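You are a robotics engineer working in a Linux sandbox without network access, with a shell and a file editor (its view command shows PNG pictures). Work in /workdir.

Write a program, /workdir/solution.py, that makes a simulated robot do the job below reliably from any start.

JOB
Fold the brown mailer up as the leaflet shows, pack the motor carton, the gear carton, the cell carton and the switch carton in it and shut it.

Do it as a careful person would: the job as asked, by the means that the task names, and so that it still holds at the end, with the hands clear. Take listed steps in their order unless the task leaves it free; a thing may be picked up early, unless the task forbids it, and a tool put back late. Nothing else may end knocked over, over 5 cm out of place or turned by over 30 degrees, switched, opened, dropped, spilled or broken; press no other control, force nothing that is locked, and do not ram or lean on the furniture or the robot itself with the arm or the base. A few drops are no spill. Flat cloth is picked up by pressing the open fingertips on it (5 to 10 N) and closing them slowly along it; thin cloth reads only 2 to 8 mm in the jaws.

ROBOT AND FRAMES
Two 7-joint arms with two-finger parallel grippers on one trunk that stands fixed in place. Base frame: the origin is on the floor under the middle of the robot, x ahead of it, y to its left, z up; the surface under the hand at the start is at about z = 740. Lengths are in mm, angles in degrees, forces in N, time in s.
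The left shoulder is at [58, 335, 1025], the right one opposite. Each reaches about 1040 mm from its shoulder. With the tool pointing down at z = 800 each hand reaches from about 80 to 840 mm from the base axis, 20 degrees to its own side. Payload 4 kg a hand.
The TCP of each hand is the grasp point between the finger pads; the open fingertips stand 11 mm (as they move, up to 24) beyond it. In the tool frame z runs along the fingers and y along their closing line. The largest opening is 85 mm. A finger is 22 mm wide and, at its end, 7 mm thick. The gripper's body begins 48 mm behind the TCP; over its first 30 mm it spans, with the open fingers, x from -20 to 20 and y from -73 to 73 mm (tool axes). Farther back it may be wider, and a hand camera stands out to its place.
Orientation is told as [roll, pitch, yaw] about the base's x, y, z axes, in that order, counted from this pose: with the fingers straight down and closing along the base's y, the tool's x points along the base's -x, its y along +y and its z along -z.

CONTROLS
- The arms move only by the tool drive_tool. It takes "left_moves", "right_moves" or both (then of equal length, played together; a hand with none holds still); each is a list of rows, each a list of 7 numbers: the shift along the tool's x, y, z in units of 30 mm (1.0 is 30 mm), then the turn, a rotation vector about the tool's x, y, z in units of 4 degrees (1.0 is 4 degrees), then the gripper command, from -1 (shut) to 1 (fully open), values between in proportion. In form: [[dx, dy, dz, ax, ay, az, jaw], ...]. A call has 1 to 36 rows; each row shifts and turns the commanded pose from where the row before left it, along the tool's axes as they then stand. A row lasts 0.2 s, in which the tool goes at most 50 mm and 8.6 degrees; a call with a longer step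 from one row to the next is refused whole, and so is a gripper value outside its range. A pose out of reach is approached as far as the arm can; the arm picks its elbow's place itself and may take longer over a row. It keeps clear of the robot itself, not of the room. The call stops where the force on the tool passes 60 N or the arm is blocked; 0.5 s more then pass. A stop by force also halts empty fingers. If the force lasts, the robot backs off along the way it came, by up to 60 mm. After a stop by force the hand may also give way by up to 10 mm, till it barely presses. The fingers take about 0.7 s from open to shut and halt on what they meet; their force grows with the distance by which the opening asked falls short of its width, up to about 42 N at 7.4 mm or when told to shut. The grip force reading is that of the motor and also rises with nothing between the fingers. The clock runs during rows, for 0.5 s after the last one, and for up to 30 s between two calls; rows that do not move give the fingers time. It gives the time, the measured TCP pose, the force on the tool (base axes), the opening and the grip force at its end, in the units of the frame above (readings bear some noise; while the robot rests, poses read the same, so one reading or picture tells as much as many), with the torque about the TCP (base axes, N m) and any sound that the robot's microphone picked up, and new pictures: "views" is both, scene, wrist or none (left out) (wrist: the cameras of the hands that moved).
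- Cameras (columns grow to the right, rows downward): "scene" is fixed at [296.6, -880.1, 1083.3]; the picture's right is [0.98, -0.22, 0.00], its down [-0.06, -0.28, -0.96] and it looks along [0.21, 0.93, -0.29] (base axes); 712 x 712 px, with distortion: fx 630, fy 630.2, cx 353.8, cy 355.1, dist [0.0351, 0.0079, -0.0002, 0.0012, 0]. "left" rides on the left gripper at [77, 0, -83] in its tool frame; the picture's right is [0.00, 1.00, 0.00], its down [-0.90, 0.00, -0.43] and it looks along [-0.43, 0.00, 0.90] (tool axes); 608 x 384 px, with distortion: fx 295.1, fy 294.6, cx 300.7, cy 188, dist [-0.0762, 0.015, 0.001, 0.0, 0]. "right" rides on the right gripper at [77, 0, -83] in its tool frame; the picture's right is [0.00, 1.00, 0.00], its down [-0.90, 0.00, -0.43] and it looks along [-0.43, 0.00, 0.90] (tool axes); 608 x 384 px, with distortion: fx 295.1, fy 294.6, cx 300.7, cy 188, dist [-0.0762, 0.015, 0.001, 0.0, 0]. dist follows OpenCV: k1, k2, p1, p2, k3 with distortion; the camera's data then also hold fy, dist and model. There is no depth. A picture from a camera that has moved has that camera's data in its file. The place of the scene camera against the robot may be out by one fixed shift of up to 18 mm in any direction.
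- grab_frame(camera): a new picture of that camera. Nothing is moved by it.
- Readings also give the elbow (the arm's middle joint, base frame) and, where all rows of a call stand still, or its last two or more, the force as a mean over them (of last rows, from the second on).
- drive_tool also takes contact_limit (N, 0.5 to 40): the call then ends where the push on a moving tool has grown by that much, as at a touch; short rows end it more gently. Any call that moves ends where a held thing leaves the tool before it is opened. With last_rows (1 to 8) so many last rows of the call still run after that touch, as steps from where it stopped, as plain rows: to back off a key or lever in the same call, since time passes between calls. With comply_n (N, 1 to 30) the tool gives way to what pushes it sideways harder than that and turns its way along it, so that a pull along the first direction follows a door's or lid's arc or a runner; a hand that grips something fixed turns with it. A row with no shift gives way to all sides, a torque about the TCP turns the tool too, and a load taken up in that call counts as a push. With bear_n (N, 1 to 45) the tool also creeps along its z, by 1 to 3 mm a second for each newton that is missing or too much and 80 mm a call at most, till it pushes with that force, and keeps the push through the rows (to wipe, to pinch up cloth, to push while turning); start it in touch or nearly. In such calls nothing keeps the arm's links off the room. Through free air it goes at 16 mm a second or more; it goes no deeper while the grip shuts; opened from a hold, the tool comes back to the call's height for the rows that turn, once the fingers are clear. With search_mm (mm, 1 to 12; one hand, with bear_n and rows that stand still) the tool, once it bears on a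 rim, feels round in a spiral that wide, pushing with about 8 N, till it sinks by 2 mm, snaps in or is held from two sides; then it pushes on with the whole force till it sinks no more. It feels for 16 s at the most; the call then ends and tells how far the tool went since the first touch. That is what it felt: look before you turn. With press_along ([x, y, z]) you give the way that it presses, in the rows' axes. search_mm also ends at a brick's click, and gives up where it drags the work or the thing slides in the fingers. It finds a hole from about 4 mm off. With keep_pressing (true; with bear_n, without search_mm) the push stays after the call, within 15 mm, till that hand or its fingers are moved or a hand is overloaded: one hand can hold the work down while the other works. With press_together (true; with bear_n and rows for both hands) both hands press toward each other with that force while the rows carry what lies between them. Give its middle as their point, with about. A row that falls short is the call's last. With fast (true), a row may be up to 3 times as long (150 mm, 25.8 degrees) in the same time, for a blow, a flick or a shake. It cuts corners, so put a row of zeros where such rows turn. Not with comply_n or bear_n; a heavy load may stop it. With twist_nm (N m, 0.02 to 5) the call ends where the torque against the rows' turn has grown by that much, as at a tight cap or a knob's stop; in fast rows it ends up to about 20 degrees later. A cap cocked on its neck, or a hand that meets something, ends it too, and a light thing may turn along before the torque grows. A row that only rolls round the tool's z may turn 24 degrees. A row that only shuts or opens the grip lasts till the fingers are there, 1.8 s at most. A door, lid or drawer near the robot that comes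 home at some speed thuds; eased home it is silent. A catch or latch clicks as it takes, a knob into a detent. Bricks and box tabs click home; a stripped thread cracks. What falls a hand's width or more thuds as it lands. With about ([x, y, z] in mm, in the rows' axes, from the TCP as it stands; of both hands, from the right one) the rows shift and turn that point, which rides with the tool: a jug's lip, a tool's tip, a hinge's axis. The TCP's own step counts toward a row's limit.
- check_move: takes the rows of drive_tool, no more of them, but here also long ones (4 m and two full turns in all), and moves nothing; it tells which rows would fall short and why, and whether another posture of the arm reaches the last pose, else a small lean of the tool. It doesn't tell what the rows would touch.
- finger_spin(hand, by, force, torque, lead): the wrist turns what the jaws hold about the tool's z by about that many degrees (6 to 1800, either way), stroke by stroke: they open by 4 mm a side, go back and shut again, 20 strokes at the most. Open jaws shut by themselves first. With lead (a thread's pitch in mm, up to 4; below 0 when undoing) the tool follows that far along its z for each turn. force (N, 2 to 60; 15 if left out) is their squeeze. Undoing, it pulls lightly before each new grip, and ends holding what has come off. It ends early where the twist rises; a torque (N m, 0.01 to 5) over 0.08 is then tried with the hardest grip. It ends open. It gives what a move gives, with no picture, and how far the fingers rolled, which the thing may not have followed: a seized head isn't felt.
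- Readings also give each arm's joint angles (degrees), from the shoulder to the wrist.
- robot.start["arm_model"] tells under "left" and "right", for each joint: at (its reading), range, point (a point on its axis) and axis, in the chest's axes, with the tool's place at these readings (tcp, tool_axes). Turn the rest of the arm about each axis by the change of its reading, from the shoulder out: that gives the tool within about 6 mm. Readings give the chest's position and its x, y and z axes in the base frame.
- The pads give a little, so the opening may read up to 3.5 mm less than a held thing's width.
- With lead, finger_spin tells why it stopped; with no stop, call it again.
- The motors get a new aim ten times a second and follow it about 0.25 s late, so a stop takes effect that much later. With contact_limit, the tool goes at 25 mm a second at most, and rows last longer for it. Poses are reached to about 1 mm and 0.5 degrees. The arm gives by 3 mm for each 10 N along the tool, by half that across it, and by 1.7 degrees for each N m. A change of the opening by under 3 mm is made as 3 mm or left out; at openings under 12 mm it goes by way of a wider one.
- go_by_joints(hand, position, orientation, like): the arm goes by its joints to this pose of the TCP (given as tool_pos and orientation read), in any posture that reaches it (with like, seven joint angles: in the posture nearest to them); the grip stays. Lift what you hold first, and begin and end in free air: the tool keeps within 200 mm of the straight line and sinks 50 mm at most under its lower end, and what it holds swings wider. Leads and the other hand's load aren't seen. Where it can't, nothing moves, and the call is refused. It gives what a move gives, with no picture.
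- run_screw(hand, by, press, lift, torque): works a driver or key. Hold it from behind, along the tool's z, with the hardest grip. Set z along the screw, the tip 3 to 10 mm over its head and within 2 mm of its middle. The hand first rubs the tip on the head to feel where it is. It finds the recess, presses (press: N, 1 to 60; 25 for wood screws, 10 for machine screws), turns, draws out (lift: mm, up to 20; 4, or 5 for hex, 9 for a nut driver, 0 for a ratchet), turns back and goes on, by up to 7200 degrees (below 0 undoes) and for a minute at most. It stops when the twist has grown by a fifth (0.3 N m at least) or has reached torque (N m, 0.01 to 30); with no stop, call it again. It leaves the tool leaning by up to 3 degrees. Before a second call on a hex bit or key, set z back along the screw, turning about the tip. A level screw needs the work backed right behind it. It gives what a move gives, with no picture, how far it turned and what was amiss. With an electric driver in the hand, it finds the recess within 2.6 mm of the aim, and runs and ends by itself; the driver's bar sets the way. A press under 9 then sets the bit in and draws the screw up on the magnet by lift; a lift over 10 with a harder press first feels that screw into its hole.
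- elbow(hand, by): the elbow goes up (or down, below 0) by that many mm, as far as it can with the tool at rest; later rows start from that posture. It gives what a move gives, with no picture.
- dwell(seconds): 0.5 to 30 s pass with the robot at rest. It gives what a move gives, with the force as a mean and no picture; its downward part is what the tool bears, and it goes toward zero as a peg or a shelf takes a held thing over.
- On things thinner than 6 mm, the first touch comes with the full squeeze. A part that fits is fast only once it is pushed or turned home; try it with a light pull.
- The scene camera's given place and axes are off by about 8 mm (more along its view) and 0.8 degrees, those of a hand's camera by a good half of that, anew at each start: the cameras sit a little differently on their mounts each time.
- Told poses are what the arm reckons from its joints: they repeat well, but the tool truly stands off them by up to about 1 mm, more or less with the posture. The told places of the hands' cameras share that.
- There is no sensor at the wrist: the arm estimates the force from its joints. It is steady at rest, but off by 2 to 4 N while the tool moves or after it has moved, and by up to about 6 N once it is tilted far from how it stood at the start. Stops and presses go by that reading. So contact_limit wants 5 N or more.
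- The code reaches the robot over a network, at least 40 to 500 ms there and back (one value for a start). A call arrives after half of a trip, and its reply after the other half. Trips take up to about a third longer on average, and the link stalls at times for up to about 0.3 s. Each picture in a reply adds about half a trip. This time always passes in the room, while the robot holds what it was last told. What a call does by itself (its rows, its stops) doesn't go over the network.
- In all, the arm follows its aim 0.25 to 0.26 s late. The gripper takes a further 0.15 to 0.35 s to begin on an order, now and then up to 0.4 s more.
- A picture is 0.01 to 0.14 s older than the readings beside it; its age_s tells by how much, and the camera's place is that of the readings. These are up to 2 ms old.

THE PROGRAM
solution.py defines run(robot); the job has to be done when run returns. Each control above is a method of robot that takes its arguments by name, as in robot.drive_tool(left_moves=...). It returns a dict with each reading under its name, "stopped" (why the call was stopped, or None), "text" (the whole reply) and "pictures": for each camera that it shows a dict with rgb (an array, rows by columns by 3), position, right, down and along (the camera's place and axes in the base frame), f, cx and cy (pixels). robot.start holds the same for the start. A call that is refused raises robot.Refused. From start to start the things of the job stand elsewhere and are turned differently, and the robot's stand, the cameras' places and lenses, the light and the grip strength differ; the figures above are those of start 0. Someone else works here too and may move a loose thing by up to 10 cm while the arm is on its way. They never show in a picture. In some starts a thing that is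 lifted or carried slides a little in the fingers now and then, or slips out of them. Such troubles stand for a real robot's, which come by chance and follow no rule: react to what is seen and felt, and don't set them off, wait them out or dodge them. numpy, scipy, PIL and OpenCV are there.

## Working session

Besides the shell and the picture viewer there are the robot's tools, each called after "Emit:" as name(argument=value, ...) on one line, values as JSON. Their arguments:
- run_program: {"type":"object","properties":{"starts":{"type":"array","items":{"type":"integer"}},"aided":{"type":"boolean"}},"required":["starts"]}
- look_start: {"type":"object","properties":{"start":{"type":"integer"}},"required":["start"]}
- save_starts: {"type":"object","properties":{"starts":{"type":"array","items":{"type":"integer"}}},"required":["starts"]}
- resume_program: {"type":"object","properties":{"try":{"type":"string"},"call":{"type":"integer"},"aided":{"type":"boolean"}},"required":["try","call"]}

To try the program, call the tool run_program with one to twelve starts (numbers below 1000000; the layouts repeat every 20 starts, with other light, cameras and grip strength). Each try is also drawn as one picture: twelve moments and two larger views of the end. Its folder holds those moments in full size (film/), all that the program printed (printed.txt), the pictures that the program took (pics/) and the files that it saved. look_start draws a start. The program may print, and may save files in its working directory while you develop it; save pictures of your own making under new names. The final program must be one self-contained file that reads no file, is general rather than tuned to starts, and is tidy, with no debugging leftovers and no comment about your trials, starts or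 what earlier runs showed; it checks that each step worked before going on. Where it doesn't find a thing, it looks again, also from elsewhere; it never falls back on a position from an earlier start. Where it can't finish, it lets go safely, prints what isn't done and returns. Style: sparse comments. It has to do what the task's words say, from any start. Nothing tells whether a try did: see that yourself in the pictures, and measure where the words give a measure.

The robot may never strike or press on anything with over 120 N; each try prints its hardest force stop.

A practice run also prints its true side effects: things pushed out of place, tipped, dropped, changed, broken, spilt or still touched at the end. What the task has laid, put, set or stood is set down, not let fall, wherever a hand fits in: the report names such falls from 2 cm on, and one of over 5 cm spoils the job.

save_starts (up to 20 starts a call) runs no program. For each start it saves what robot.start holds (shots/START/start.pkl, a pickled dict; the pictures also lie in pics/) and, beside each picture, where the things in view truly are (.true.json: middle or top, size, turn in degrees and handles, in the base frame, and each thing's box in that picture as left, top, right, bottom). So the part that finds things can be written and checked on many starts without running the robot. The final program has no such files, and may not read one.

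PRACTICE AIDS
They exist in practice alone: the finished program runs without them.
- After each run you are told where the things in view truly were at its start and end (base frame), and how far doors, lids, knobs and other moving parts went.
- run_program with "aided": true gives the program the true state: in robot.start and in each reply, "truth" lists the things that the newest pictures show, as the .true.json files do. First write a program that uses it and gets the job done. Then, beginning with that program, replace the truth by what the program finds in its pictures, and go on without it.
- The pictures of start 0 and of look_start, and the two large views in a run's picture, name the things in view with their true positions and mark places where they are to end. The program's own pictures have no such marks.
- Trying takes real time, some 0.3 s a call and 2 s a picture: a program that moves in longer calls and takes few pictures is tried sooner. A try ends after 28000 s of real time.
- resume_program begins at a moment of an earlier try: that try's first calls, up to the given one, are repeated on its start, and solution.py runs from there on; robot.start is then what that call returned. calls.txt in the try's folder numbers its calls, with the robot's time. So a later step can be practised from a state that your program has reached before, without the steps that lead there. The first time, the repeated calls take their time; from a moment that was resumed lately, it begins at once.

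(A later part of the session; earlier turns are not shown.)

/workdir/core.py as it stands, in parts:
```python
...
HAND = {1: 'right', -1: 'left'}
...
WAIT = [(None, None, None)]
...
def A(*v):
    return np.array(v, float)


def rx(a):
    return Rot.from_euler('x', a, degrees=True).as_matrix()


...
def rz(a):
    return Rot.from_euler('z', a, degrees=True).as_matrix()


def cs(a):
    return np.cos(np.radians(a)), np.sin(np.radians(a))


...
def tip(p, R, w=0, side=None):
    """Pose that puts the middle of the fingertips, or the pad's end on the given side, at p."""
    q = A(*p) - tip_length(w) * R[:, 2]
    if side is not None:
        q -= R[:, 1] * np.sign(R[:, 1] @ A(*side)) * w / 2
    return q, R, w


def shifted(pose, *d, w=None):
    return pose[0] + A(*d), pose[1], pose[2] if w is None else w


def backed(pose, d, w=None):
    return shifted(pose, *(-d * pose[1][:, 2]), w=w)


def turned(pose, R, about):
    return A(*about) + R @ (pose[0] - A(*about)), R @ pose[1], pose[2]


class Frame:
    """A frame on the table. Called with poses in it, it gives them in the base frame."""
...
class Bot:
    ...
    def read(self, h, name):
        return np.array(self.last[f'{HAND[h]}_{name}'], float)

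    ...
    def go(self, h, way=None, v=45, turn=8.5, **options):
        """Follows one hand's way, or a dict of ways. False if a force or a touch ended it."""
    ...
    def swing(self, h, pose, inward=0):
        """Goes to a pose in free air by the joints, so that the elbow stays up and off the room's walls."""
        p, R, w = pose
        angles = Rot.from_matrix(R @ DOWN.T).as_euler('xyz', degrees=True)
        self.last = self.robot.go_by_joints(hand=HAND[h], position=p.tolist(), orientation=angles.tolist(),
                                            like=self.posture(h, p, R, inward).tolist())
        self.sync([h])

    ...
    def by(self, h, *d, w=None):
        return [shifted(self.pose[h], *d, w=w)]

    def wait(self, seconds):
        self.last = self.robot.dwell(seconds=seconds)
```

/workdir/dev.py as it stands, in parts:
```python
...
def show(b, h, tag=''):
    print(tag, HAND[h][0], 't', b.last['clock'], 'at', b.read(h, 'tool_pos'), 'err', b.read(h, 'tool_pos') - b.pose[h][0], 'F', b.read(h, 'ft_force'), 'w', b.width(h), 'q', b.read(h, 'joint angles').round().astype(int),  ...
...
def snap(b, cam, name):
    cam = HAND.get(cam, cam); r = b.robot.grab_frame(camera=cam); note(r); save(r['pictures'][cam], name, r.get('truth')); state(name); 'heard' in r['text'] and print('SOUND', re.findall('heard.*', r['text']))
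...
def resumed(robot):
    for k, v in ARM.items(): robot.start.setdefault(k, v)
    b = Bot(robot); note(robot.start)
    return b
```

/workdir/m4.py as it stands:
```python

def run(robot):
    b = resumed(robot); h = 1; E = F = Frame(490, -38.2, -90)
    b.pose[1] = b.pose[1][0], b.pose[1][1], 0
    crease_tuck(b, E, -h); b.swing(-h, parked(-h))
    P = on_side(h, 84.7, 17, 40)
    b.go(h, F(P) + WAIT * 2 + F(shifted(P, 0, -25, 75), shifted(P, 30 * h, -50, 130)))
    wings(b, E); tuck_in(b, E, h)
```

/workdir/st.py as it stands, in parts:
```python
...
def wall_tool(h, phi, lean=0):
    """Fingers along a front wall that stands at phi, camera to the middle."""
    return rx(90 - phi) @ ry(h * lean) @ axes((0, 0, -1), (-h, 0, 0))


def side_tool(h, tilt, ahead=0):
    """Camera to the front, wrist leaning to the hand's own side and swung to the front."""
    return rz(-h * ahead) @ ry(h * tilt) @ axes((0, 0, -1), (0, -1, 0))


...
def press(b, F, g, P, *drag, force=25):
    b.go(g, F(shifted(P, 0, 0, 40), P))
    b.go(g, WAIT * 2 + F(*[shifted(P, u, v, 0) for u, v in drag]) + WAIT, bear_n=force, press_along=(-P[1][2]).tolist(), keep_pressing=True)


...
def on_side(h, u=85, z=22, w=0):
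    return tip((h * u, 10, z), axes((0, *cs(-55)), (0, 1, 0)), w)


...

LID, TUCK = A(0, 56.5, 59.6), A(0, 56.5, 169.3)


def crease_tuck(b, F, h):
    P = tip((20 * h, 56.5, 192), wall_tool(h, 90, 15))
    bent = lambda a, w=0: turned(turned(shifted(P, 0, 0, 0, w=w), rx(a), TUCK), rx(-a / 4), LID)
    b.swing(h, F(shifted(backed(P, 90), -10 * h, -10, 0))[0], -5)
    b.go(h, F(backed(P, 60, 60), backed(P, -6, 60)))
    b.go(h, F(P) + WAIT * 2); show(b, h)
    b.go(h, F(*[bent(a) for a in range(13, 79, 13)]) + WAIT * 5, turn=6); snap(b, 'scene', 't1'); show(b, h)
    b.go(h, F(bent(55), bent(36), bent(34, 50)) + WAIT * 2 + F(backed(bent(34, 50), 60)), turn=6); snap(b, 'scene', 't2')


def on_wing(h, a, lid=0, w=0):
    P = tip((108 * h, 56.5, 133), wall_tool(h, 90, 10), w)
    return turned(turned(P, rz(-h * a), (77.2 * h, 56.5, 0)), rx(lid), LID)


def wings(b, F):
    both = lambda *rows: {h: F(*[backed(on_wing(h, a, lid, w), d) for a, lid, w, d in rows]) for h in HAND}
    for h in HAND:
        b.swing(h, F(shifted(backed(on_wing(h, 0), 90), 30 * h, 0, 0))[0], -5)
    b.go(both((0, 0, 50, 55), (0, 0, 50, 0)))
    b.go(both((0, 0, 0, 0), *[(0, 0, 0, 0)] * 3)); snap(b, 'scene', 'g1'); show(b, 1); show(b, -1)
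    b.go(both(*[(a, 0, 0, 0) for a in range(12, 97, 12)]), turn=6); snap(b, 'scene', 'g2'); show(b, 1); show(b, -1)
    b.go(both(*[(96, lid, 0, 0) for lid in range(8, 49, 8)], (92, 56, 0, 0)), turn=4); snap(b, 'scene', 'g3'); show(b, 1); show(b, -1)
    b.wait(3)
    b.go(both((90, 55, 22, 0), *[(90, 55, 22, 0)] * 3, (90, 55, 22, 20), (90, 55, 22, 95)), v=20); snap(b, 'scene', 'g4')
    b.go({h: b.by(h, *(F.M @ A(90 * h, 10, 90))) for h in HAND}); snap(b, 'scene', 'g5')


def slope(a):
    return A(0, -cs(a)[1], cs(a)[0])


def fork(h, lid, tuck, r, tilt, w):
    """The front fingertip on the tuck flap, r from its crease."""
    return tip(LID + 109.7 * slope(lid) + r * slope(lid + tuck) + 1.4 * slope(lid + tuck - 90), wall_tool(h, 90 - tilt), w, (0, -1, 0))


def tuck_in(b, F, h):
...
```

```bash
cd /workdir; cat chk.py; echo ------; cat mock.py; echo -----; cat mont.py; echo ----; cat pr.sh; cat mk.sh; cat w/rect.py
```

```text
import numpy as np, pickle, cv2
from scipy.spatial.transform import Rotation as Rot
from scipy.spatial import cKDTree
from scipy.optimize import least_squares
from lib import A, rx, ry, rz, R0
AM = pickle.load(open('/workdir/shots/14/start.pkl','rb'))['arm_model']; CH = A(0,0,1024.8)
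def fk(h, q):
    m = AM[h]; R = np.eye(3); t = np.zeros(3); pts=[]
    for i in range(7):
        p = np.array(m['point'][i]); pts.append(R@p+t+CH)
        Q = Rot.from_rotvec(np.array(m['axis'][i])*np.radians(q[i]-m['at'][i])).as_matrix()
        t = t + R@(p-Q@p); R = R@Q
    return R@np.array(m['tcp'])+t+CH, R@np.array(m['tool_axes']).T, pts
def ik(h, p, R, q0=None, margin=3):
    m = AM[h]; q0 = np.array(m['at'] if q0 is None else q0, float); rg = np.array(m['range']); lo, hi = rg[:,0]+margin, rg[:,1]-margin
    q0 = np.clip(q0, lo+.1, hi-.1)
    def f(q):
        a, B, _ = fk(h, q); return np.r_[a-p, Rot.from_matrix(R.T@B).as_rotvec()*200, (q-q0)*0.01]
    r = least_squares(f, q0, bounds=(lo,hi), max_nfev=60)
    return r.x, np.linalg.norm(r.fun[:6])
def prism(poly, x0, x1, s=2.5):
    poly = cv2.convexHull(np.array(poly,np.float32))[:,0].astype(float); out=[]
    for a,b in zip(poly, np.roll(poly,-1,0)):
        for t in np.linspace(0,1,int(np.linalg.norm(b-a)/s)+2)[:-1]:
            for x in np.linspace(x0,x1,int((x1-x0)/s)+2): out.append((x,*(a+(b-a)*t)))
    lo,hi=poly.min(0),poly.max(0)
    for y in np.arange(lo[0],hi[0],s*1.5):
        for z in np.arange(lo[1],hi[1],s*1.5):
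            if cv2.pointPolygonTest(poly.astype(np.float32),(float(y),float(z)),False)>=0: out+= [(x0,y,z),(x1,y,z)]
    return np.array(out)
circ=lambda c,r:[(c[0]+r*np.cos(t),c[1]+r*np.sin(t)) for t in np.linspace(0,6.283,9)[:-1]]
rect=lambda a,b,c,d:[(a,c),(b,c),(b,d),(a,d)]
def cyl(r,z0,z1,s=4): return np.array([(r*np.cos(t),r*np.sin(t),z) for t in np.arange(0,6.283,s/r) for z in np.arange(z0,z1+.1,s)])
_G={}
def tiplen(w):
    return 60.9+np.sqrt(57.5**2-(w/2+7.5-13.2)**2)+44.5-138.4
def grip(w):
    w=round(w)
    if w in _G: return _G[w]
    h=w/2; yj=h+7.5; th=np.arccos((yj-13.2)/57.5); zj=60.9+57.5*np.sin(th); d=th-np.radians(49.9)
    de=(30.6+31.5*np.cos(d)+3.8*np.sin(d),54.9+31.5*np.sin(d)-3.8*np.cos(d))
    P={'pad':prism([(h,zj+44.5),(h+6,zj+44.5),(h+13,zj+39),(h+14,zj+7),(h,zj+7)],-11,11,2),
       'link':np.vstack([prism(circ((yj,zj),6)+circ((yj+18,zj-6.5),6)+circ(de,7)+circ((30.6,54.9),7),-14,14),prism(circ((13.2,60.9),6)+circ((yj,zj),6),-19.5,19.5)])}
    for k in P: P[k]=np.vstack([P[k],P[k]*[1,-1,1]])
    P['base']=np.vstack([prism(rect(-38,38,45,75),-24,24,3),cyl(38,0,55)]); P['wrist']=np.vstack([cyl(46,-170,0,6),prism(rect(-45,45,-35,-10),0,78,6)])
    P['cam']=np.vstack([prism(rect(-22,22,25,66),58,102,4),prism(rect(-8,8,10,40),35,70,4)]); P['box']=prism(rect(-20,20,22,68),-57,-33,3)
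    _G[w]={k:v-[0,0,138.4] for k,v in P.items()}; return _G[w]
def T(R=np.eye(3),t=(0,0,0)):
    M=np.eye(4); M[:3,:3]=R; M[:3,3]=t; return M
def hinge(p,ax,a):
    R=Rot.from_rotvec(np.array(ax,float)*np.radians(a)).as_matrix(); p=np.array(p,float); return T(R,p-R@p)
def panels(J, base=np.eye(4)):
    g=lambda k:J.get(k,0); F=base@T(t=(0,0,1.4)); P={'floor':(F,rect(-88,88,-56.5,56.5))}
    f=F@hinge((0,-56.5,0),(-1,0,0),g('f')); b=F@hinge((0,56.5,0),(1,0,0),g('b')); l=b@hinge((0,114.7,0),(1,0,0),g('l'))
    P['f']=(f,rect(-85,85,-113.5,-56.5)); P['b']=(b,rect(-85,85,56.5,114.7)); P['l']=(l,rect(-77.2,77.2,114.7,224.4))
    P['t']=(l@hinge((0,224.4,0),(1,0,0),g('t')),rect(-73,73,224.4,275.5))
    for s,n in((1,'R'),(-1,'L')):
        m=lambda q:[(s*a,c) for a,c in q]; ear=[(85,58.5),(139,58.5),(139,98),(112,112),(85,113)]
        P['fe'+n]=(f@hinge((85*s,0,0),(0,-s,0),g('fe'+n)),m([(a,-c) for a,c in ear])); P['be'+n]=(b@hinge((85*s,0,0),(0,-s,0),g('be'+n)),m(ear))
        P['w'+n]=(l@hinge((77.2*s,0,0),(0,-s,0),g('w'+n)),m([(77.2,117),(100,130),(115,147),(127,168),(127,203),(77.2,220)]))
        o=F@hinge((88.2*s,0,0),(0,-s,0),g('o'+n)); t=o@hinge((146.2*s,0,0),(0,-s,0),g('p'+n)); i=t@hinge((153.1*s,0,0),(0,-s,0),g('i'+n))
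        P['o'+n]=(o,m(rect(88.2,146.2,-58,58))); P['p'+n]=(t,m(rect(146.2,153.1,-55.5,55.5))); P['i'+n]=(i,m([(153.1,-55.5),(210,-52),(210,52),(153.1,55.5)]))
    return P
def pdist(X,M,poly):
    Y=(X-M[:3,3])@M[:3,:3]; poly=np.array(poly,float); c=poly.mean(0); d=np.full(len(Y),-1e9)
    for a,b in zip(poly,np.roll(poly,-1,0)):
        n=A(b[1]-a[1],a[0]-b[0]); n/=np.linalg.norm(n); n*=np.sign(n@(a-c)); d=np.maximum(d,(Y[:,:2]-a)@n)
    e=np.abs(Y[:,2])-1.4
    return np.where((d<0)&(e<0),np.maximum(d,e),np.hypot(np.maximum(d,0),np.maximum(e,0))).min()
def clear(p,R,w,P,lim=10,skip=(),other=None,table=True):
    out=[]
    for k,X in grip(w).items():
        X=X@R.T+p
        if table and X[:,2].min()<lim: out.append(f'{k}-table {X[:,2].min():.0f}')
        for n,(M,poly) in P.items():
            if (k,n) in skip: continue
            d=pdist(X,M,poly)
            if d<lim: out.append(f'{k}-{n} {d:.0f}')
    if other is not None:
        X=np.vstack(list(grip(w).values()))[::3]@R.T+p; Y=np.vstack(list(grip(other[2]).values()))[::3]@other[1].T+other[0]
        out.append(f'hands {cKDTree(X).query(Y)[0].min():.0f}')
    return ', '.join(out)
def frame(z,x):
    z=np.array(z,float); z/=np.linalg.norm(z); x=np.array(x,float); x-=z*(x@z); x/=np.linalg.norm(x); return np.c_[x,np.cross(z,x),z]
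def world(p,R,C=(480,0),yaw=-90): return A(C[0],C[1],740)+rz(yaw)@p, rz(yaw)@R
cs=lambda a:(np.cos(np.radians(a)),np.sin(np.radians(a)))
def jac(h,q):
    m=AM[h]; R=np.eye(3); t=np.zeros(3); ax=[]; pt=[]
    for i in range(7):
        p=np.array(m['point'][i]); a=np.array(m['axis'][i]); ax.append(R@a); pt.append(R@p+t+CH)
        K=np.array([[0,-a[2],a[1]],[a[2],0,-a[0]],[-a[1],a[0],0]]); th=np.radians(q[i]-m['at'][i]); Q=np.eye(3)+np.sin(th)*K+(1-np.cos(th))*K@K
        t=t+R@(p-Q@p); R=R@Q
    P=R@np.array(m['tcp'])+t+CH; ax=np.array(ax)
    return P,R@np.array(m['tool_axes']).T,np.r_[np.cross(ax,P-np.array(pt)).T,ax.T*200]*np.pi/180
def track(h,p,R,q=None):
    m=AM[h]; q=np.array(m['at'] if q is None else q,float); rg=np.array(m['range']); mid=rg.mean(1); half=(rg[:,1]-rg[:,0])/2
    for it in range(150):
        P,B,J=jac(h,q); e=np.r_[p-P,Rot.from_matrix(R@B.T).as_rotvec()*200]; n=np.linalg.norm(e)
        if n<0.3 and it>8: break
        x=(q-mid)/half; Wt=np.diag(np.maximum(1-x**8,0.002)); Ji=Wt@J.T@np.linalg.inv(J@Wt@J.T+0.05*np.eye(6))
        q=np.clip(q+Ji@(e*min(1,15/max(n,1e-9)))+(np.eye(7)-np.linalg.pinv(J)@J)@(-4*x**7),rg[:,0],rg[:,1])
    return q,n
------
import sys, pickle, numpy as np, importlib.util
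from scipy.spatial.transform import Rotation as Rot
import chk
R0=np.diag([-1.,1,-1])
class Mock:
    class Refused(Exception): pass
    def __init__(s, n=14):
        s.start=pickle.load(open(f'/workdir/shots/{n}/start.pkl','rb')); s.s=dict(s.start); s.t=0; s.q={h:s.s[h+'_joint angles'] for h in('left','right')}; s.n=0; s.log=[]
        s.P={h:(np.array(s.s[h+'_tool_pos']),Rot.from_euler('xyz',s.s[h+'_orientation'],degrees=True).as_matrix()@R0,85) for h in s.q}
    def drive_tool(s, **k):
        s.n+=1; n=0; w={}; f=sys._getframe(4); s.at=f'{f.f_code.co_name}:{f.f_lineno}'
        for h in s.q:
            rows=k.get(h+'_moves')
            if not rows: continue
            p,R,g=s.P[h]; n=len(rows); worst=0; el=0; j6=999; jump=0
            for r in rows:
                r=np.array(r); assert np.linalg.norm(r[:3])*30<=(150 if k.get('fast') else 50) and np.linalg.norm(r[3:6])*4<=(25.8 if k.get('fast') else 8.6),r
                p=p+R@r[:3]*30; R=R@Rot.from_rotvec(r[3:6]*4,degrees=True).as_matrix(); q,e=chk.track(h,p,R,s.q[h]); jump=float(max(jump,np.abs(q-s.q[h]).max())); s.q[h]=q; el=max(el,abs(chk.fk(h,q)[2][3][1])); worst=float(max(worst,e)); j6=float(min(j6,q[5])); g=(r[6]+1)*42.5
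                s.log.append((s.n,h,p,R,g)); w.setdefault(h,[]).append((p,R,g))
            s.P[h]=(p,R,g); s.s.update({h+'_tool_pos':p.round(1).tolist(),h+'_orientation':Rot.from_matrix(R@R0.T).as_euler('xyz',degrees=True).tolist(),h+'_joint angles':s.q[h].tolist(),h+'_grip_width':round(g,1)})
            if worst>1 or j6<12 or jump>30 or el>420: print(f'[{s.at} {h[0]}',*([f'ik{worst:.0f}']*(worst>1)+[f'j6={j6:.0f}']*(j6<12)+[f'jump{jump:.0f}']*(jump>30)+[f'el{el:.0f}']*int(el>420)),end='] ')
        d=999
        for i in range(n):
            Q=[w[h][i] if h in w else s.P[h] for h in s.q]
            if np.linalg.norm(Q[0][0]-Q[1][0])<330:
                X=[np.vstack(list(chk.grip(g).values()))[::7]@R.T+p for p,R,g in Q]; N=[np.concatenate([[k]*len(v) for k,v in chk.grip(g).items()])[::7] for p,R,g in Q]; D,I=chk.cKDTree(X[0]).query(X[1],distance_upper_bound=30); j=D.argmin()
                if D[j]<d: d=D[j]; who=f'row{i} L{N[0][I[j]]} R{N[1][j]}'
        if d<20: print(f'[{s.at} hands {d:.0f} {who}]',end=' ')
        s.t+=0.2*n+0.8; s.s['clock']=round(s.t,1); return dict(s.s)
    def go_by_joints(s, hand, position, orientation, like):
        h=hand; p=np.array(position); R=Rot.from_euler('xyz',orientation,degrees=True).as_matrix()@R0; s.q[h],e=chk.track(h,p,R,like); (e>1 or np.abs(s.q[h]-like).max()>12) and print('[swing',h[0],np.round(like),round(e),end='] '); s.P[h]=(p,R,s.P[h][2]); s.t+=3
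        s.s.update({h+'_tool_pos':position,h+'_orientation':orientation}); return dict(s.s)
    def elbow(s, hand, by): return dict(s.s)
    def dwell(s, seconds): s.t+=seconds; return dict(s.s)
    def grab_frame(s, camera): return dict(s.s)
if __name__=='__main__':
    import json
    for n in map(int,sys.argv[1:] or [14]):
        sp=importlib.util.spec_from_file_location('sol','solution.py'); m=importlib.util.module_from_spec(sp); sp.loader.exec_module(m)
        m.snap=m.show=m.state=lambda *a:None; r=Mock(n); r.start['truth']=list(pickle.load(open('w/lay.pkl','rb'))[n].values()); print('start',n,end=' '); m.run(r); print('time',round(r.t))
-----
import sys,glob,os
from PIL import Image,ImageDraw
# usage: mont.py run cols [crop l,t,r,b|-] [scale] names...
run=sorted(glob.glob(f'runs/{sys.argv[1]}*'))[-1]; cols=int(sys.argv[2]); crop=sys.argv[3]; sc=float(sys.argv[4]); ims=[]
for n in sys.argv[5:]:
    for f in sorted(glob.glob(f'{run}/{n}.png')):
        im=Image.open(f).convert('RGB')
        if crop!='-' and im.size[1]!=384: im=im.crop(tuple(map(int,crop.split(','))))
        s=sc if im.size[1]!=384 or crop=='-' else 1
        im=im.resize((int(im.size[0]*s),int(im.size[1]*s)),Image.LANCZOS); ImageDraw.Draw(im).text((3,3),os.path.basename(f)[:-4],fill=(255,255,0)); ims.append(im)
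w=max(i.size[0] for i in ims);h=max(i.size[1] for i in ims)
W=Image.new('RGB',(w*min(cols,len(ims)),h*((len(ims)+cols-1)//cols)))
for k,i in enumerate(ims): W.paste(i,((k%cols)*w,(k//cols)*h))
W.save('w/m.png'); print(run,len(ims),W.size)
----
#!/bin/bash
# pr.sh RUN : compact print of a run's log
cat runs/$1_*/printed.txt | sed -e 's/ q \[.*\] el/ el/' -e 's/\.0\b//g' -e 's/  */ /g' | cut -c1-${2:-150}
#!/bin/sh
cd /workdir && cat core.py dev.py $( [ -f vis.py ] && echo vis.py ) st.py "$@" > solution.py
import json,numpy as np,cv2
from PIL import Image
def proj(P,X):
    d=X-np.array(P['position']); x=d@np.array(P['right']); y=d@np.array(P['down']); z=d@np.array(P['along'])
    x=x/z;y=y/z;k1,k2,p1,p2,k3=P['dist'];r=x*x+y*y;s=1+k1*r+k2*r*r+k3*r**3
    return np.stack([P['f']*(x*s+2*p1*x*y+p2*(r+2*x*x))+P['cx'],P['fy']*(y*s+p1*(r+2*y*y)+2*p2*x*y)+P['cy']],-1)
if __name__=='__main__':
  outs=[]
  for n in ['a2','a0']:
    P=json.load(open(f'runs/002_start0/{n}.json')); im=np.array(Image.open(f'runs/002_start0/{n}.png'))
    a=np.radians(-125.7);s=3.0
    u,v=np.meshgrid(np.arange(-220,220,1/s),np.arange(300,-130,-1/s))
    X=np.stack([524+u*np.cos(a)-v*np.sin(a),-4+u*np.sin(a)+v*np.cos(a),743+0*u],-1)
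    q=proj(P,X).astype(np.float32)
    o=cv2.remap(im,q[...,0],q[...,1],cv2.INTER_CUBIC)
    for x in range(-200,201,20):
        for y in range(-120,300,20):
            cv2.circle(o,(int((x+220)*s),int((300-y)*s)),2 if x%100 or y%100 else 4,(0,0,255),-1)
    Image.fromarray(o).save(f'w/rect_{n}.png')
```

```bash
cd /workdir; ls runs/027_start14 | head -80; ls shots/14 shots/14/pics; ls w | head -50; nproc
```

```text
calls.txt
film
film.png
pics
printed.txt
q1.json
q1.png
q2.json
q2.png
q3.json
q3.png
q4.json
q4.png
s-1_2.json
s-1_2.png
s-1_3.json
s-1_3.png
s-1_4.json
s-1_4.png
s-1_5.json
s-1_5.png
s-1_6.json
s-1_6.png
s-1_6_11.json
s-1_6_11.png
s-1_6_12.json
s-1_6_12.png
s-1_6_13.json
s-1_6_13.png
s-1_6_15.json
s-1_6_15.png
s-1_7.json
s-1_7.png
s-1_8.json
s-1_8.png
s-1_9.json
s-1_9.png
s1_2.json
s1_2.png
s1_3.json
s1_3.png
s1_4.json
s1_4.png
s1_5.json
s1_5.png
s1_6.json
s1_6.png
s1_6_11.json
s1_6_11.png
s1_6_12.json
s1_6_12.png
s1_6_13.json
s1_6_13.png
s1_6_15.json
s1_6_15.png
s1_7.json
s1_7.png
s1_8.json
s1_8.png
s1_9.json
s1_9.png
solution.py
w1.json
w1.png
shots/14:
pics
start.pkl

shots/14/pics:
000_left.json
000_left.png
000_left.true.json
000_right.json
000_right.png
000_right.true.json
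000_scene.json
000_scene.png
000_scene.true.json
geo.py
lay.pkl
lay.py
leaf.png
m.png
rect.py
rect_a0.png
rect_a2.png
scenes.png
t1.py
t2.py
t3.py
top.py
wall.py
2
```

View /workdir/start0/pics/000_scene.png

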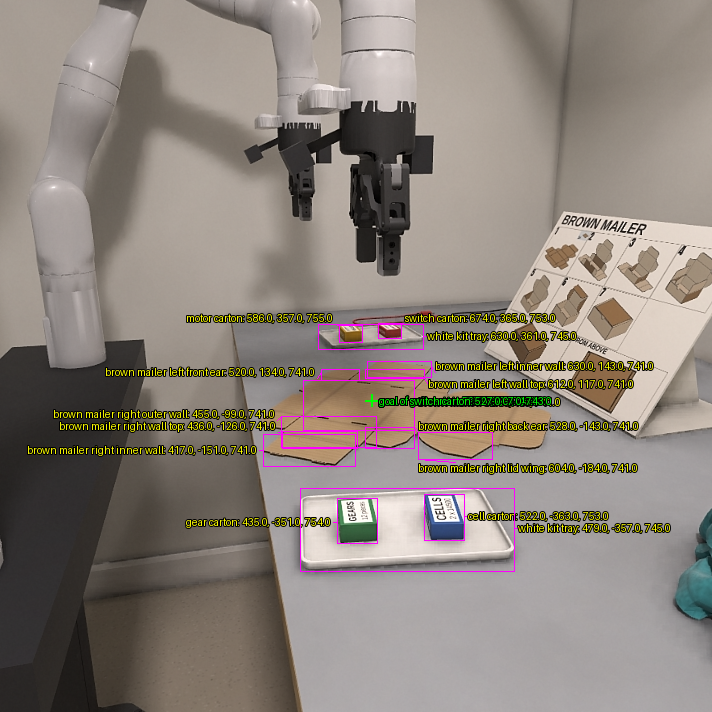

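View /workdir/w/leaf.png

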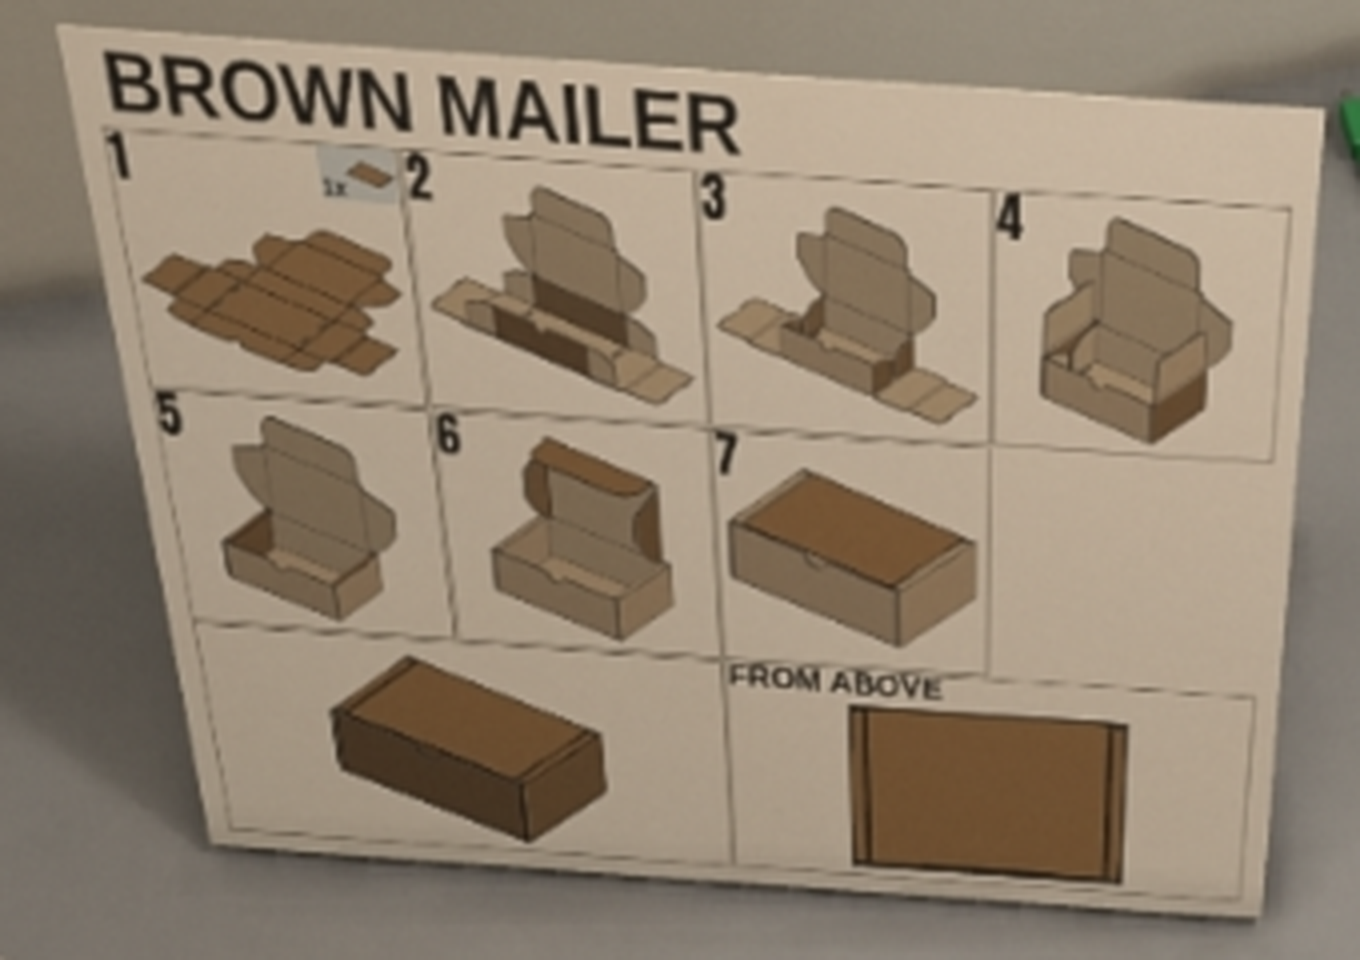

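View /workdir/runs/027_start14/s-1_9.png

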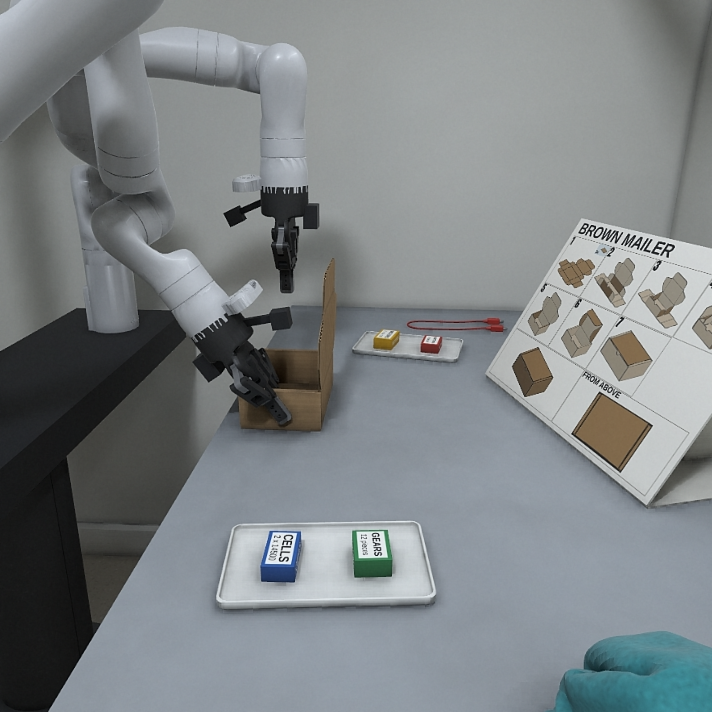

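```bash
cd /workdir; python3 -c "
import pickle,numpy as np
L=pickle.load(open('w/lay.pkl','rb'))
for n in range(20):
    l=L[n]; 
    if n==0: print(list(l.keys()))
    m=l['brown mailer']; 
    lf=[k for k in l if 'leaf' in k or 'stand' in k]
    print(n,np.round(m['centre'][:2]),round(m['yaw']),[(k[:8],np.round(l[k].get('centre',[0,0])[:2]).tolist(),l[k].get('yaw'),l[k].get('size')) for k in lf])
"; cat runs/027_start14/s-1_9.json | python3 -c "
import json,sys
d=json.load(sys.stdin)
t=d['truth']
for x in (t['things'] if isinstance(t,dict) else t): print({k:v for k,v in x.items() if k!='box'})" | cut -c1-260 | head -40
```

```text
['brown mailer', 'motor carton', 'brown mailer inside', 'gear carton', 'cell carton', 'switch carton', 'white kit tray', 'brown mailer right inner wall', 'brown mailer right back ear', 'brown mailer right wall top', 'brown mailer right lid wing', 'brown mailer left front ear', 'brown mailer right outer wall', 'brown mailer left inner wall', 'brown mailer left wall top']
0 [524.  -4.] -126 []
1 [527. -27.] -115 []
2 [507.  44.] -103 []
3 [568. -26.] -25 []
4 [422.  76.] -144 []
5 [549.   6.] -104 []
6 [524. 138.] -69 []
7 [430.  14.] -162 []
8 [ 525. -145.] 19 []
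9 [423. 130.] -59 []
10 [491. -98.] -72 []
11 [434.  18.] -114 []
12 [503.   5.] -49 []
13 [342.  44.] -61 []
14 [558. -33.] -95 []
15 [491. 114.] -72 []
16 [476.   5.] -77 []
17 [387.  61.] -74 []
18 [530. -79.] -109 []
19 [356. -63.] -68 []
{'name': 'brown mailer', 'centre': [491.0, -37.0, 742.0], 'size': [176.0, 113.0, 3.0], 'yaw': -90.0, 'tilt': 0, 'foot_top_z': [740.0, 743.0]}
{'name': 'motor carton', 'centre': [634.0, 253.0, 755.0], 'size': [58.0, 36.0, 22.0], 'yaw': -105.0, 'tilt': 0, 'foot_top_z': [744.0, 766.0]}
{'name': 'brown mailer inside', 'top': [495.0, -37.0, 743.0], 'size': [132.0, 86.0], 'yaw': -90.0}
{'name': 'gear carton', 'centre': [632.0, -413.0, 754.0], 'size': [48.0, 36.0, 20.0], 'yaw': -84.0, 'tilt': 0, 'foot_top_z': [744.0, 764.0]}
{'name': 'cell carton', 'centre': [544.0, -423.0, 753.0], 'size': [56.0, 32.0, 18.0], 'yaw': -88.0, 'tilt': 0, 'foot_top_z': [744.0, 762.0]}
{'name': 'switch carton', 'centre': [720.0, 237.0, 753.0], 'size': [52.0, 34.0, 18.0], 'yaw': -101.0, 'tilt': 0, 'foot_top_z': [744.0, 762.0]}
{'name': 'brown mailer right inner wall', 'centre': [491.0, -119.0, 771.0], 'handles': [[491.0, -119.0, 751.0]], 'moves': 'turns', 'axis': [-1.0, 0.0, 0.0], 'pivot': [491.0, -119.0, 800.0], 'now': 93.8, 'shut_open': [90.0, 0.0]}
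{'name': 'brown mailer right outer wall', 'centre': [491.0, -126.0, 771.0], 'moves': 'turns', 'axis': [-1.0, 0.0, 0.0], 'pivot': [491.0, -125.0, 742.0], 'now': 89.8, 'shut_open': [90.0, 0.0]}
{'name': 'brown mailer right wall top', 'centre': [491.0, -122.0, 800.0], 'moves': 'turns', 'axis': [-1.0, 0.0, 0.0], 'pivot': [491.0, -126.0, 800.0], 'now': 86.7, 'shut_open': [90.0, 0.0]}
{'name': 'brown mailer right front ear', 'centre': [459.0, -122.0, 770.0], 'handles': [[478.0, -122.0, 766.0]], 'moves': 'turns', 'axis': [-0.02, 0.0, 1.0], 'pivot': [434.0, -122.0, 771.0], 'now': 89.5, 'shut_open': [90.0, 0.0]}
{'name': 'brown mailer right back ear', 'centre': [523.0, -122.0, 770.0], 'handles': [[503.0, -122.0, 766.0]], 'moves': 'turns', 'axis': [-0.01, 0.0, -1.0], 'pivot': [548.0, -122.0, 771.0], 'now': 89.5, 'shut_open': [90.0, 0.0]}
{'name': 'brown mailer front wall', 'centre': [434.0, -37.0, 770.0], 'moves': 'turns', 'axis': [0.0, 1.0, 0.0], 'pivot': [434.0, -37.0, 742.0], 'now': 88.9, 'shut_open': [90.0, 0.0]}
{'name': 'brown mailer left lid wing', 'centre': [549.0, 61.0, 855.0], 'handles': [[549.0, 81.0, 867.0]], 'moves': 'turns', 'axis': [0.03, 0.0, 1.0], 'pivot': [550.0, 40.0, 853.0], 'now': 0.8, 'shut_open': [90.0, 0.0]}
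{'name': 'brown mailer right lid wing', 'centre': [550.0, -135.0, 855.0], 'handles': [[551.0, -155.0, 867.0]], 'moves': 'turns', 'axis': [-0.03, 0.0, -1.0], 'pivot': [550.0, -114.0, 853.0], 'now': -1.3, 'shut_open': [90.0, 0.0]}
{'name': 'brown mailer back wall', 'centre': [548.0, -37.0, 771.0], 'moves': 'turns', 'axis': [0.0, -1.0, 0.0], 'pivot': [547.0, -37.0, 741.0], 'now': 89.2, 'shut_open': [90.0, 0.0]}
{'name': 'brown mailer left wall top', 'centre': [491.0, 48.0, 800.0], 'moves': 'turns', 'axis': [1.0, 0.0, 0.0], 'pivot': [490.0, 52.0, 800.0], 'now': 85.6, 'shut_open': [90.0, 0.0]}
```

```bash
cd /workdir
python3 - <<'E'
s=open('st.py').read()
i=s.index('LID, TUCK = ')
s=s[:i]+'''LID, TUCK = A(0, 56.5, 59.6), A(0, 56.5, 169.3)


def on_wing(h, a, w=0):
    return turned(tip((106 * h, 56.5, 128), wall_tool(h, 90, 25), w), rz(-h * a), (77.2 * h, 56.5, 0))


def take_wing(b, F, h):
    P = on_wing(h, 0, 50)
    b.swing(h, F(shifted(backed(P, 100), 0, -10, 0))[0], -5)
    b.go(h, F(backed(P, 60), P, on_wing(h, 0)) + WAIT * 3, v=20); show(b, h, 'wing')


def crease_tuck(b, F, h):
    P = tip((50 * h, 56.5, 192), wall_tool(h, 90, 25))
    bent = lambda a, w=0: turned(shifted(P, 0, 0, 0, w=w), rx(a), TUCK)
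    b.swing(h, F(shifted(backed(P, 90), 0, -10, 0))[0], -5)
    b.go(h, F(backed(P, 60, 50), backed(P, 0, 50), P) + WAIT * 3, v=20); show(b, h, 'tuck')
    b.go(h, F(*[bent(a) for a in range(13, 79, 13)]) + WAIT * 5, turn=6); snap(b, 'scene', 't1'); show(b, h)
    b.go(h, F(bent(55), bent(36), bent(34, 40)) + WAIT * 2 + F(backed(bent(34, 40), 60)), turn=6); snap(b, 'scene', 't2')
    b.go(h, b.by(h, *(F.M @ A(90 * h, 30, 30))))


def crease_wings(b, F):
    for h in HAND:
        b.go(h, F(*[on_wing(h, a) for a in range(15, 121, 15)]) + WAIT * 5, turn=6); snap(b, 'scene', 'g1%d' % h); show(b, h)
        b.go(h, F(*[on_wing(h, a) for a in (100, 80, 60)]))
    b.go({h: F(on_wing(h, 60, 26)) + WAIT * 2 + F(backed(on_wing(h, 60, 26), 60), shifted(backed(on_wing(h, 60, 26), 70), 90 * h, 20, 10)) for h in HAND}, v=20); snap(b, 'scene', 'g2')


def astride(h, lid, out, off=0, r=86):
    """Open jaws over the edge between the lid and a wing, one fingertip on each."""
    R = side_tool(h, 45) @ rz(CAM)
    return turned(tip((h * (78.6 + out), 56.5 - r, 38.4 + off), R, 32, (h, 0, 0)), rx(lid - 90), LID)
CAM = 180


def wings_in(b, F):
    both = lambda *rows: {h: F(*[astride(h, *row) for row in rows]) for h in HAND}
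    for h in HAND:
        b.swing(h, F(shifted(astride(h, 45, 70, 50), 0, 0, 50))[0], -5)
    b.go(both((20, 45, 40, 92), (20, 16, 36, 92))); snap(b, 'scene', 'v0')
    b.go(both((20, 8, 22, 92), (20, 3, 10, 92), (20, -3, 0, 90)), v=6); snap(b, 'scene', 'v1'); show(b, 1); show(b, -1)
    b.go(both((27, -4, 0, 88), (34, -4, 0, 87)), v=6); snap(b, 'scene', 'v2'); show(b, 1); show(b, -1)
    b.go(both((42, -4, 0, 86), (50, -3, 0, 86)), v=6); snap(b, 'scene', 'v3'); show(b, 1); show(b, -1)
    b.go(both((56, -1, 0, 86), (62, 1, 0, 86)), v=6); b.wait(4); snap(b, 'scene', 'v4'); show(b, 1); show(b, -1)
    b.go(both((62, 15, 15), (62, 60, 70))); snap(b, 'scene', 'v5')


def slope(a):
    return A(0, -cs(a)[1], cs(a)[0])


def fork(h, lid, tuck, r, tilt, w):
    """The front fingertip on the tuck flap, r from its crease."""
    return tip(LID + 109.7 * slope(lid) + r * slope(lid + tuck) + 1.4 * slope(lid + tuck - 90), wall_tool(h, 90 - tilt), w, (0, -1, 0))


def tuck_in(b, F, h):
    H = tip((-89 * h, 10, 68), side_tool(-h, 40) @ rz(CAM))
    b.go(-h, F(shifted(H, -30 * h, 0, 50)))
    press(b, F, -h, H, force=15); show(b, -h)
    P = fork(h, 50, 25, 34, 5, 45)
    b.swing(h, F(shifted(P, 0, 0, 80))[0], -5); snap(b, 'scene', 'k0')
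    b.go(h, F(shifted(P, 0, 0, 30)))
    for k, rows in enumerate([[(52, 30, 34, 5, 45), (54, 45, 33, 5, 45), (54, 60, 33, 6, 45)], [(54, 80, 32, 8, 45), (54, 100, 31, 10, 45), (54, 116, 30, 12, 45)],
                 [(59, 116, 28, 12, 45), (64, 116, 26, 12, 45)], [(68, 112, 23, 12, 45), (73, 105, 19, 12, 45)]]):
        b.go(h, F(*[fork(h, *row) for row in rows]), v=6); snap(b, 'scene', 'k%d' % (k + 1)); show(b, h)
    b.go(h, b.by(h, *(F.M @ A(0, -10, 10))) + b.by(h, 0, 0, 60)); snap(b, 'scene', 'k5')
    P = tip((0, -35, 92), wall_tool(h, 90))
    b.go(h, F(shifted(P, 0, 0, 40), P) + WAIT * 2)
    press(b, F, h, P, force=15); b.wait(5); snap(b, 'scene', 'k6'); show(b, h)
    b.go(h, b.by(h, 0, 0, 60)); snap(b, 'scene', 'k7'); b.wait(10); snap(b, 'scene', 'k8')
'''
open('st.py','w').write(s)
open('m4.py','w').write('''

def run(robot):
    b = resumed(robot); h = 1; E = F = Frame(490, -38.2, -90)
    b.pose[1] = b.pose[1][0], b.pose[1][1], 0
    take_wing(b, E, -h)
    P = on_side(h, 84.7, 17, 40)
    b.go(h, F(P) + WAIT * 2 + F(shifted(P, 0, -25, 75), shifted(P, 30 * h, -50, 130)))
    crease_tuck(b, E, h); take_wing(b, E, h); crease_wings(b, E); wings_in(b, E); tuck_in(b, E, h)
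''')
E
./mk.sh m4.py; python3 mock.py 14; sed -i 's/^CAM = 180/CAM = 0/' st.py;  ./mk.sh m4.py; python3 mock.py 14; sed -i 's/^CAM = 0/CAM = 180/' st.py; ./mk.sh m4.py
```

```text
start 14 [run:487 r j6=-26 jump32 el473] [crease_tuck:425 r ik36 j6=-113 jump33 el462] [crease_tuck:426 r ik33 j6=-103 el477] [wings_in:448 r jump37 el439] [wings_in:449 r el450] [wings_in:450 r el481] [wings_in:451 l el431] [wings_in:451 r el510] [wings_in:452 l el449] [wings_in:452 r el531] [wings_in:453 l el472] [wings_in:453 r el547] [tuck_in:467 l el475] [press:267 l el457] [press:268 l el457] [tuck_in:474 hands 17 row3 Llink Rcam] [tuck_in:474 hands 19 row0 Llink Rcam] [tuck_in:477 hands 18 row2 Llink Rcam] [press:267 hands 18 row1 Llink Rcam] [press:268 hands 18 row0 Llink Rcam] time 115
start 14 [run:487 r j6=-26 jump32 el473] [crease_tuck:425 r ik36 j6=-113 jump33 el462] [crease_tuck:426 r ik33 j6=-103 el477] [wings_in:448 r jump31 el439] [wings_in:449 r el461] [wings_in:450 l el441] [wings_in:450 r el503] [wings_in:451 l el492] [wings_in:451 r el553] [wings_in:452 l el525] [wings_in:452 r el586] [wings_in:453 l el556] [wings_in:453 r el604] [tuck_in:467 l el573] [press:267 l el549] [press:268 l el551] [tuck_in:474 hands 17 row3 Llink Rcam] [tuck_in:474 hands 19 row0 Llink Rcam] [tuck_in:477 hands 17 row2 Llink Rcam] [press:267 hands 17 row1 Llink Rcam] [press:268 hands 17 row0 Llink Rcam] time 115
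```

```bash
cd /workdir; sed -i 's/P = tip((50 \* h, 56.5, 192), wall_tool(h, 90, 25))/P = tip((42 * h, 56.5, 194), wall_tool(h, 90, 70))/' st.py
for I in -5 6 15 25 35; do sed -i -E "s/(b.swing\(h, F\(shifted\(astride\(h, 45, 70, 50\), 0, 0, 50\)\)\[0\]), -?[0-9]+\)/\1, $I)/" st.py; ./mk.sh m4.py; echo I=$I; python3 mock.py 14 | sed -e 's/\[[a-z_]*:[0-9]* hands[^]]*\]//g'; done
```

```text
I=-5
start 14 [run:487 r j6=-26 jump32 el473] [crease_tuck:425 r j6=5 el680] [crease_tuck:426 r j6=7 el698] [crease_tuck:427 r el716] [wings_in:448 r jump37 el439] [wings_in:449 r el450] [wings_in:450 r el481] [wings_in:451 l el431] [wings_in:451 r el510] [wings_in:452 l el449] [wings_in:452 r el531] [wings_in:453 l el472] [wings_in:453 r el547] [tuck_in:467 l el475] [press:267 l el457] [press:268 l el457]      time 115
I=6
start 14 [run:487 r j6=-26 jump32 el473] [crease_tuck:425 r j6=5 el680] [crease_tuck:426 r j6=7 el698] [crease_tuck:427 r el716] [wings_in:448 r jump40 el439] [wings_in:449 r el450] [wings_in:450 r el481] [wings_in:451 r el510] [wings_in:452 l el435] [wings_in:452 r el531] [wings_in:453 l el459] [wings_in:453 r el546] [tuck_in:467 l el463] [press:267 l el448] [press:268 l el448]      time 115
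I=15
start 14 [run:487 r j6=-26 jump32 el473] [crease_tuck:425 r j6=5 el680] [crease_tuck:426 r j6=7 el698] [crease_tuck:427 r el716] [swing r [ 15.  65.  56.  64. -73. 131.  11.] 0] [wings_in:448 r jump40 el439] [wings_in:449 r el450] [wings_in:450 r el481] [wings_in:451 r el510] [wings_in:452 l el435] [wings_in:452 r el531] [wings_in:453 l el459] [wings_in:453 r el546] [tuck_in:467 l el463] [press:267 l el447] [press:268 l el447]      time 115
I=25
start 14 [run:487 r j6=-26 jump32 el473] [crease_tuck:425 r j6=5 el680] [crease_tuck:426 r j6=7 el698] [crease_tuck:427 r el716] [swing r [ 25.  79.  91.  71. -95. 150.  17.] 0] [swing l [ 25.  68.  65.  66. -86. 133.   5.] 0] [wings_in:448 r jump40 el439] [wings_in:449 r el450] [wings_in:450 r el481] [wings_in:451 r el510] [wings_in:452 l el435] [wings_in:452 r el531] [wings_in:453 l el459] [wings_in:453 r el546] [tuck_in:467 l el463] [press:267 l el447] [press:268 l el447]      time 115
I=35
start 14 [run:487 r j6=-26 jump32 el473] [crease_tuck:425 r j6=5 el680] [crease_tuck:426 r j6=7 el698] [crease_tuck:427 r el716] [swing r [ 35.  73.  94.  83. -84. 141.  24.] 0] [swing l [ 35.  76.  89.  76. -98. 144.  10.] 0] [wings_in:448 r jump40 el439] [wings_in:449 r el450] [wings_in:450 r el481] [wings_in:451 r el510] [wings_in:452 l el435] [wings_in:452 r el531] [wings_in:453 l el459] [wings_in:453 r el546] [tuck_in:467 l el463] [press:267 l el447] [press:268 l el447]      time 115
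```

```bash
cd /workdir; python3 - <<'E'
s=open('st.py').read()
i=s.index('def astride'); j=s.index('def slope')
s=s[:i]+'''def astride(h, lid, out, r, off=0):
    """Open jaws over the edge between the lid and a wing: the inner fingertip bears on the lid, r from its crease."""
    R = rx(-30) @ side_tool(h, 42) @ rz(CAM)
    p = LID + r * slope(lid) + (1.4 + 11 * abs(cs(60 - lid)[1]) + off) * slope(lid - 90)
    return tip(p + A(h * (46 + out), 0, 0), R, 44, (-h, 0, 0))
CAM = 180


def wings_in(b, F):
    both = lambda *rows: {h: F(*[astride(h, *row) for row in rows]) for h in HAND}
    for h in HAND:
        b.swing(h, F(shifted(astride(h, 0, 70, 100, 25), 0, 0, 50))[0], 6)
    b.go(both((0, 50, 100, 12), (0, 20, 100, 6))); snap(b, 'scene', 'v0')
    b.go(both((0, 8, 100), (5, 0, 100), (12, -3, 100), (20, -4, 98)), v=6); snap(b, 'scene', 'v1'); show(b, 1); show(b, -1)
    b.go(both((27, -4, 96), (34, -4, 94)), v=6); snap(b, 'scene', 'v2'); show(b, 1); show(b, -1)
    b.go(both((42, -4, 92), (50, -3, 90)), v=6); snap(b, 'scene', 'v3'); show(b, 1); show(b, -1)
    b.go(both((55, -1, 90), (60, 1, 90)), v=6); b.wait(4); snap(b, 'scene', 'v4'); show(b, 1); show(b, -1)
    b.go(both((58, 10, 90, 10), (55, 70, 90, 60))); snap(b, 'scene', 'v5')


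'''+s[j:]
s=s.replace("H = tip((-89 * h, 10, 68), side_tool(-h, 40) @ rz(CAM))","H = tip((-88 * h, 15, 69), side_tool(-h, 35) @ rz(CAM))").replace("wall_tool(h, 90 - tilt), w, (0, -1, 0))","wall_tool(h, 90 - tilt) @ rz(FK), w, (0, -1, 0))\nFK = 180").replace("P = tip((0, -35, 92), wall_tool(h, 90))","P = tip((0, -35, 92), wall_tool(h, 90) @ rz(FK))")
open('st.py','w').write(s)
E
./mk.sh m4.py; python3 mock.py 14;  sed -i 's/^FK = 180/FK = 0/' st.py; ./mk.sh m4.py; python3 mock.py 14
```

```text
start 14 [run:489 r j6=-26 jump32 el473] [crease_tuck:425 r j6=5 el680] [crease_tuck:426 r j6=7 el698] [crease_tuck:427 r el716] time 116
start 14 [run:489 r j6=-26 jump32 el473] [crease_tuck:425 r j6=5 el680] [crease_tuck:426 r j6=7 el698] [crease_tuck:427 r el716] [tuck_in:476 hands 20 row3 Lbase Rcam] [tuck_in:476 hands 19 row0 Lbase Rcam] [tuck_in:479 hands 17 row2 Llink Rcam] [press:267 hands 17 row1 Llink Rcam] [press:268 hands 17 row0 Llink Rcam] time 116
```

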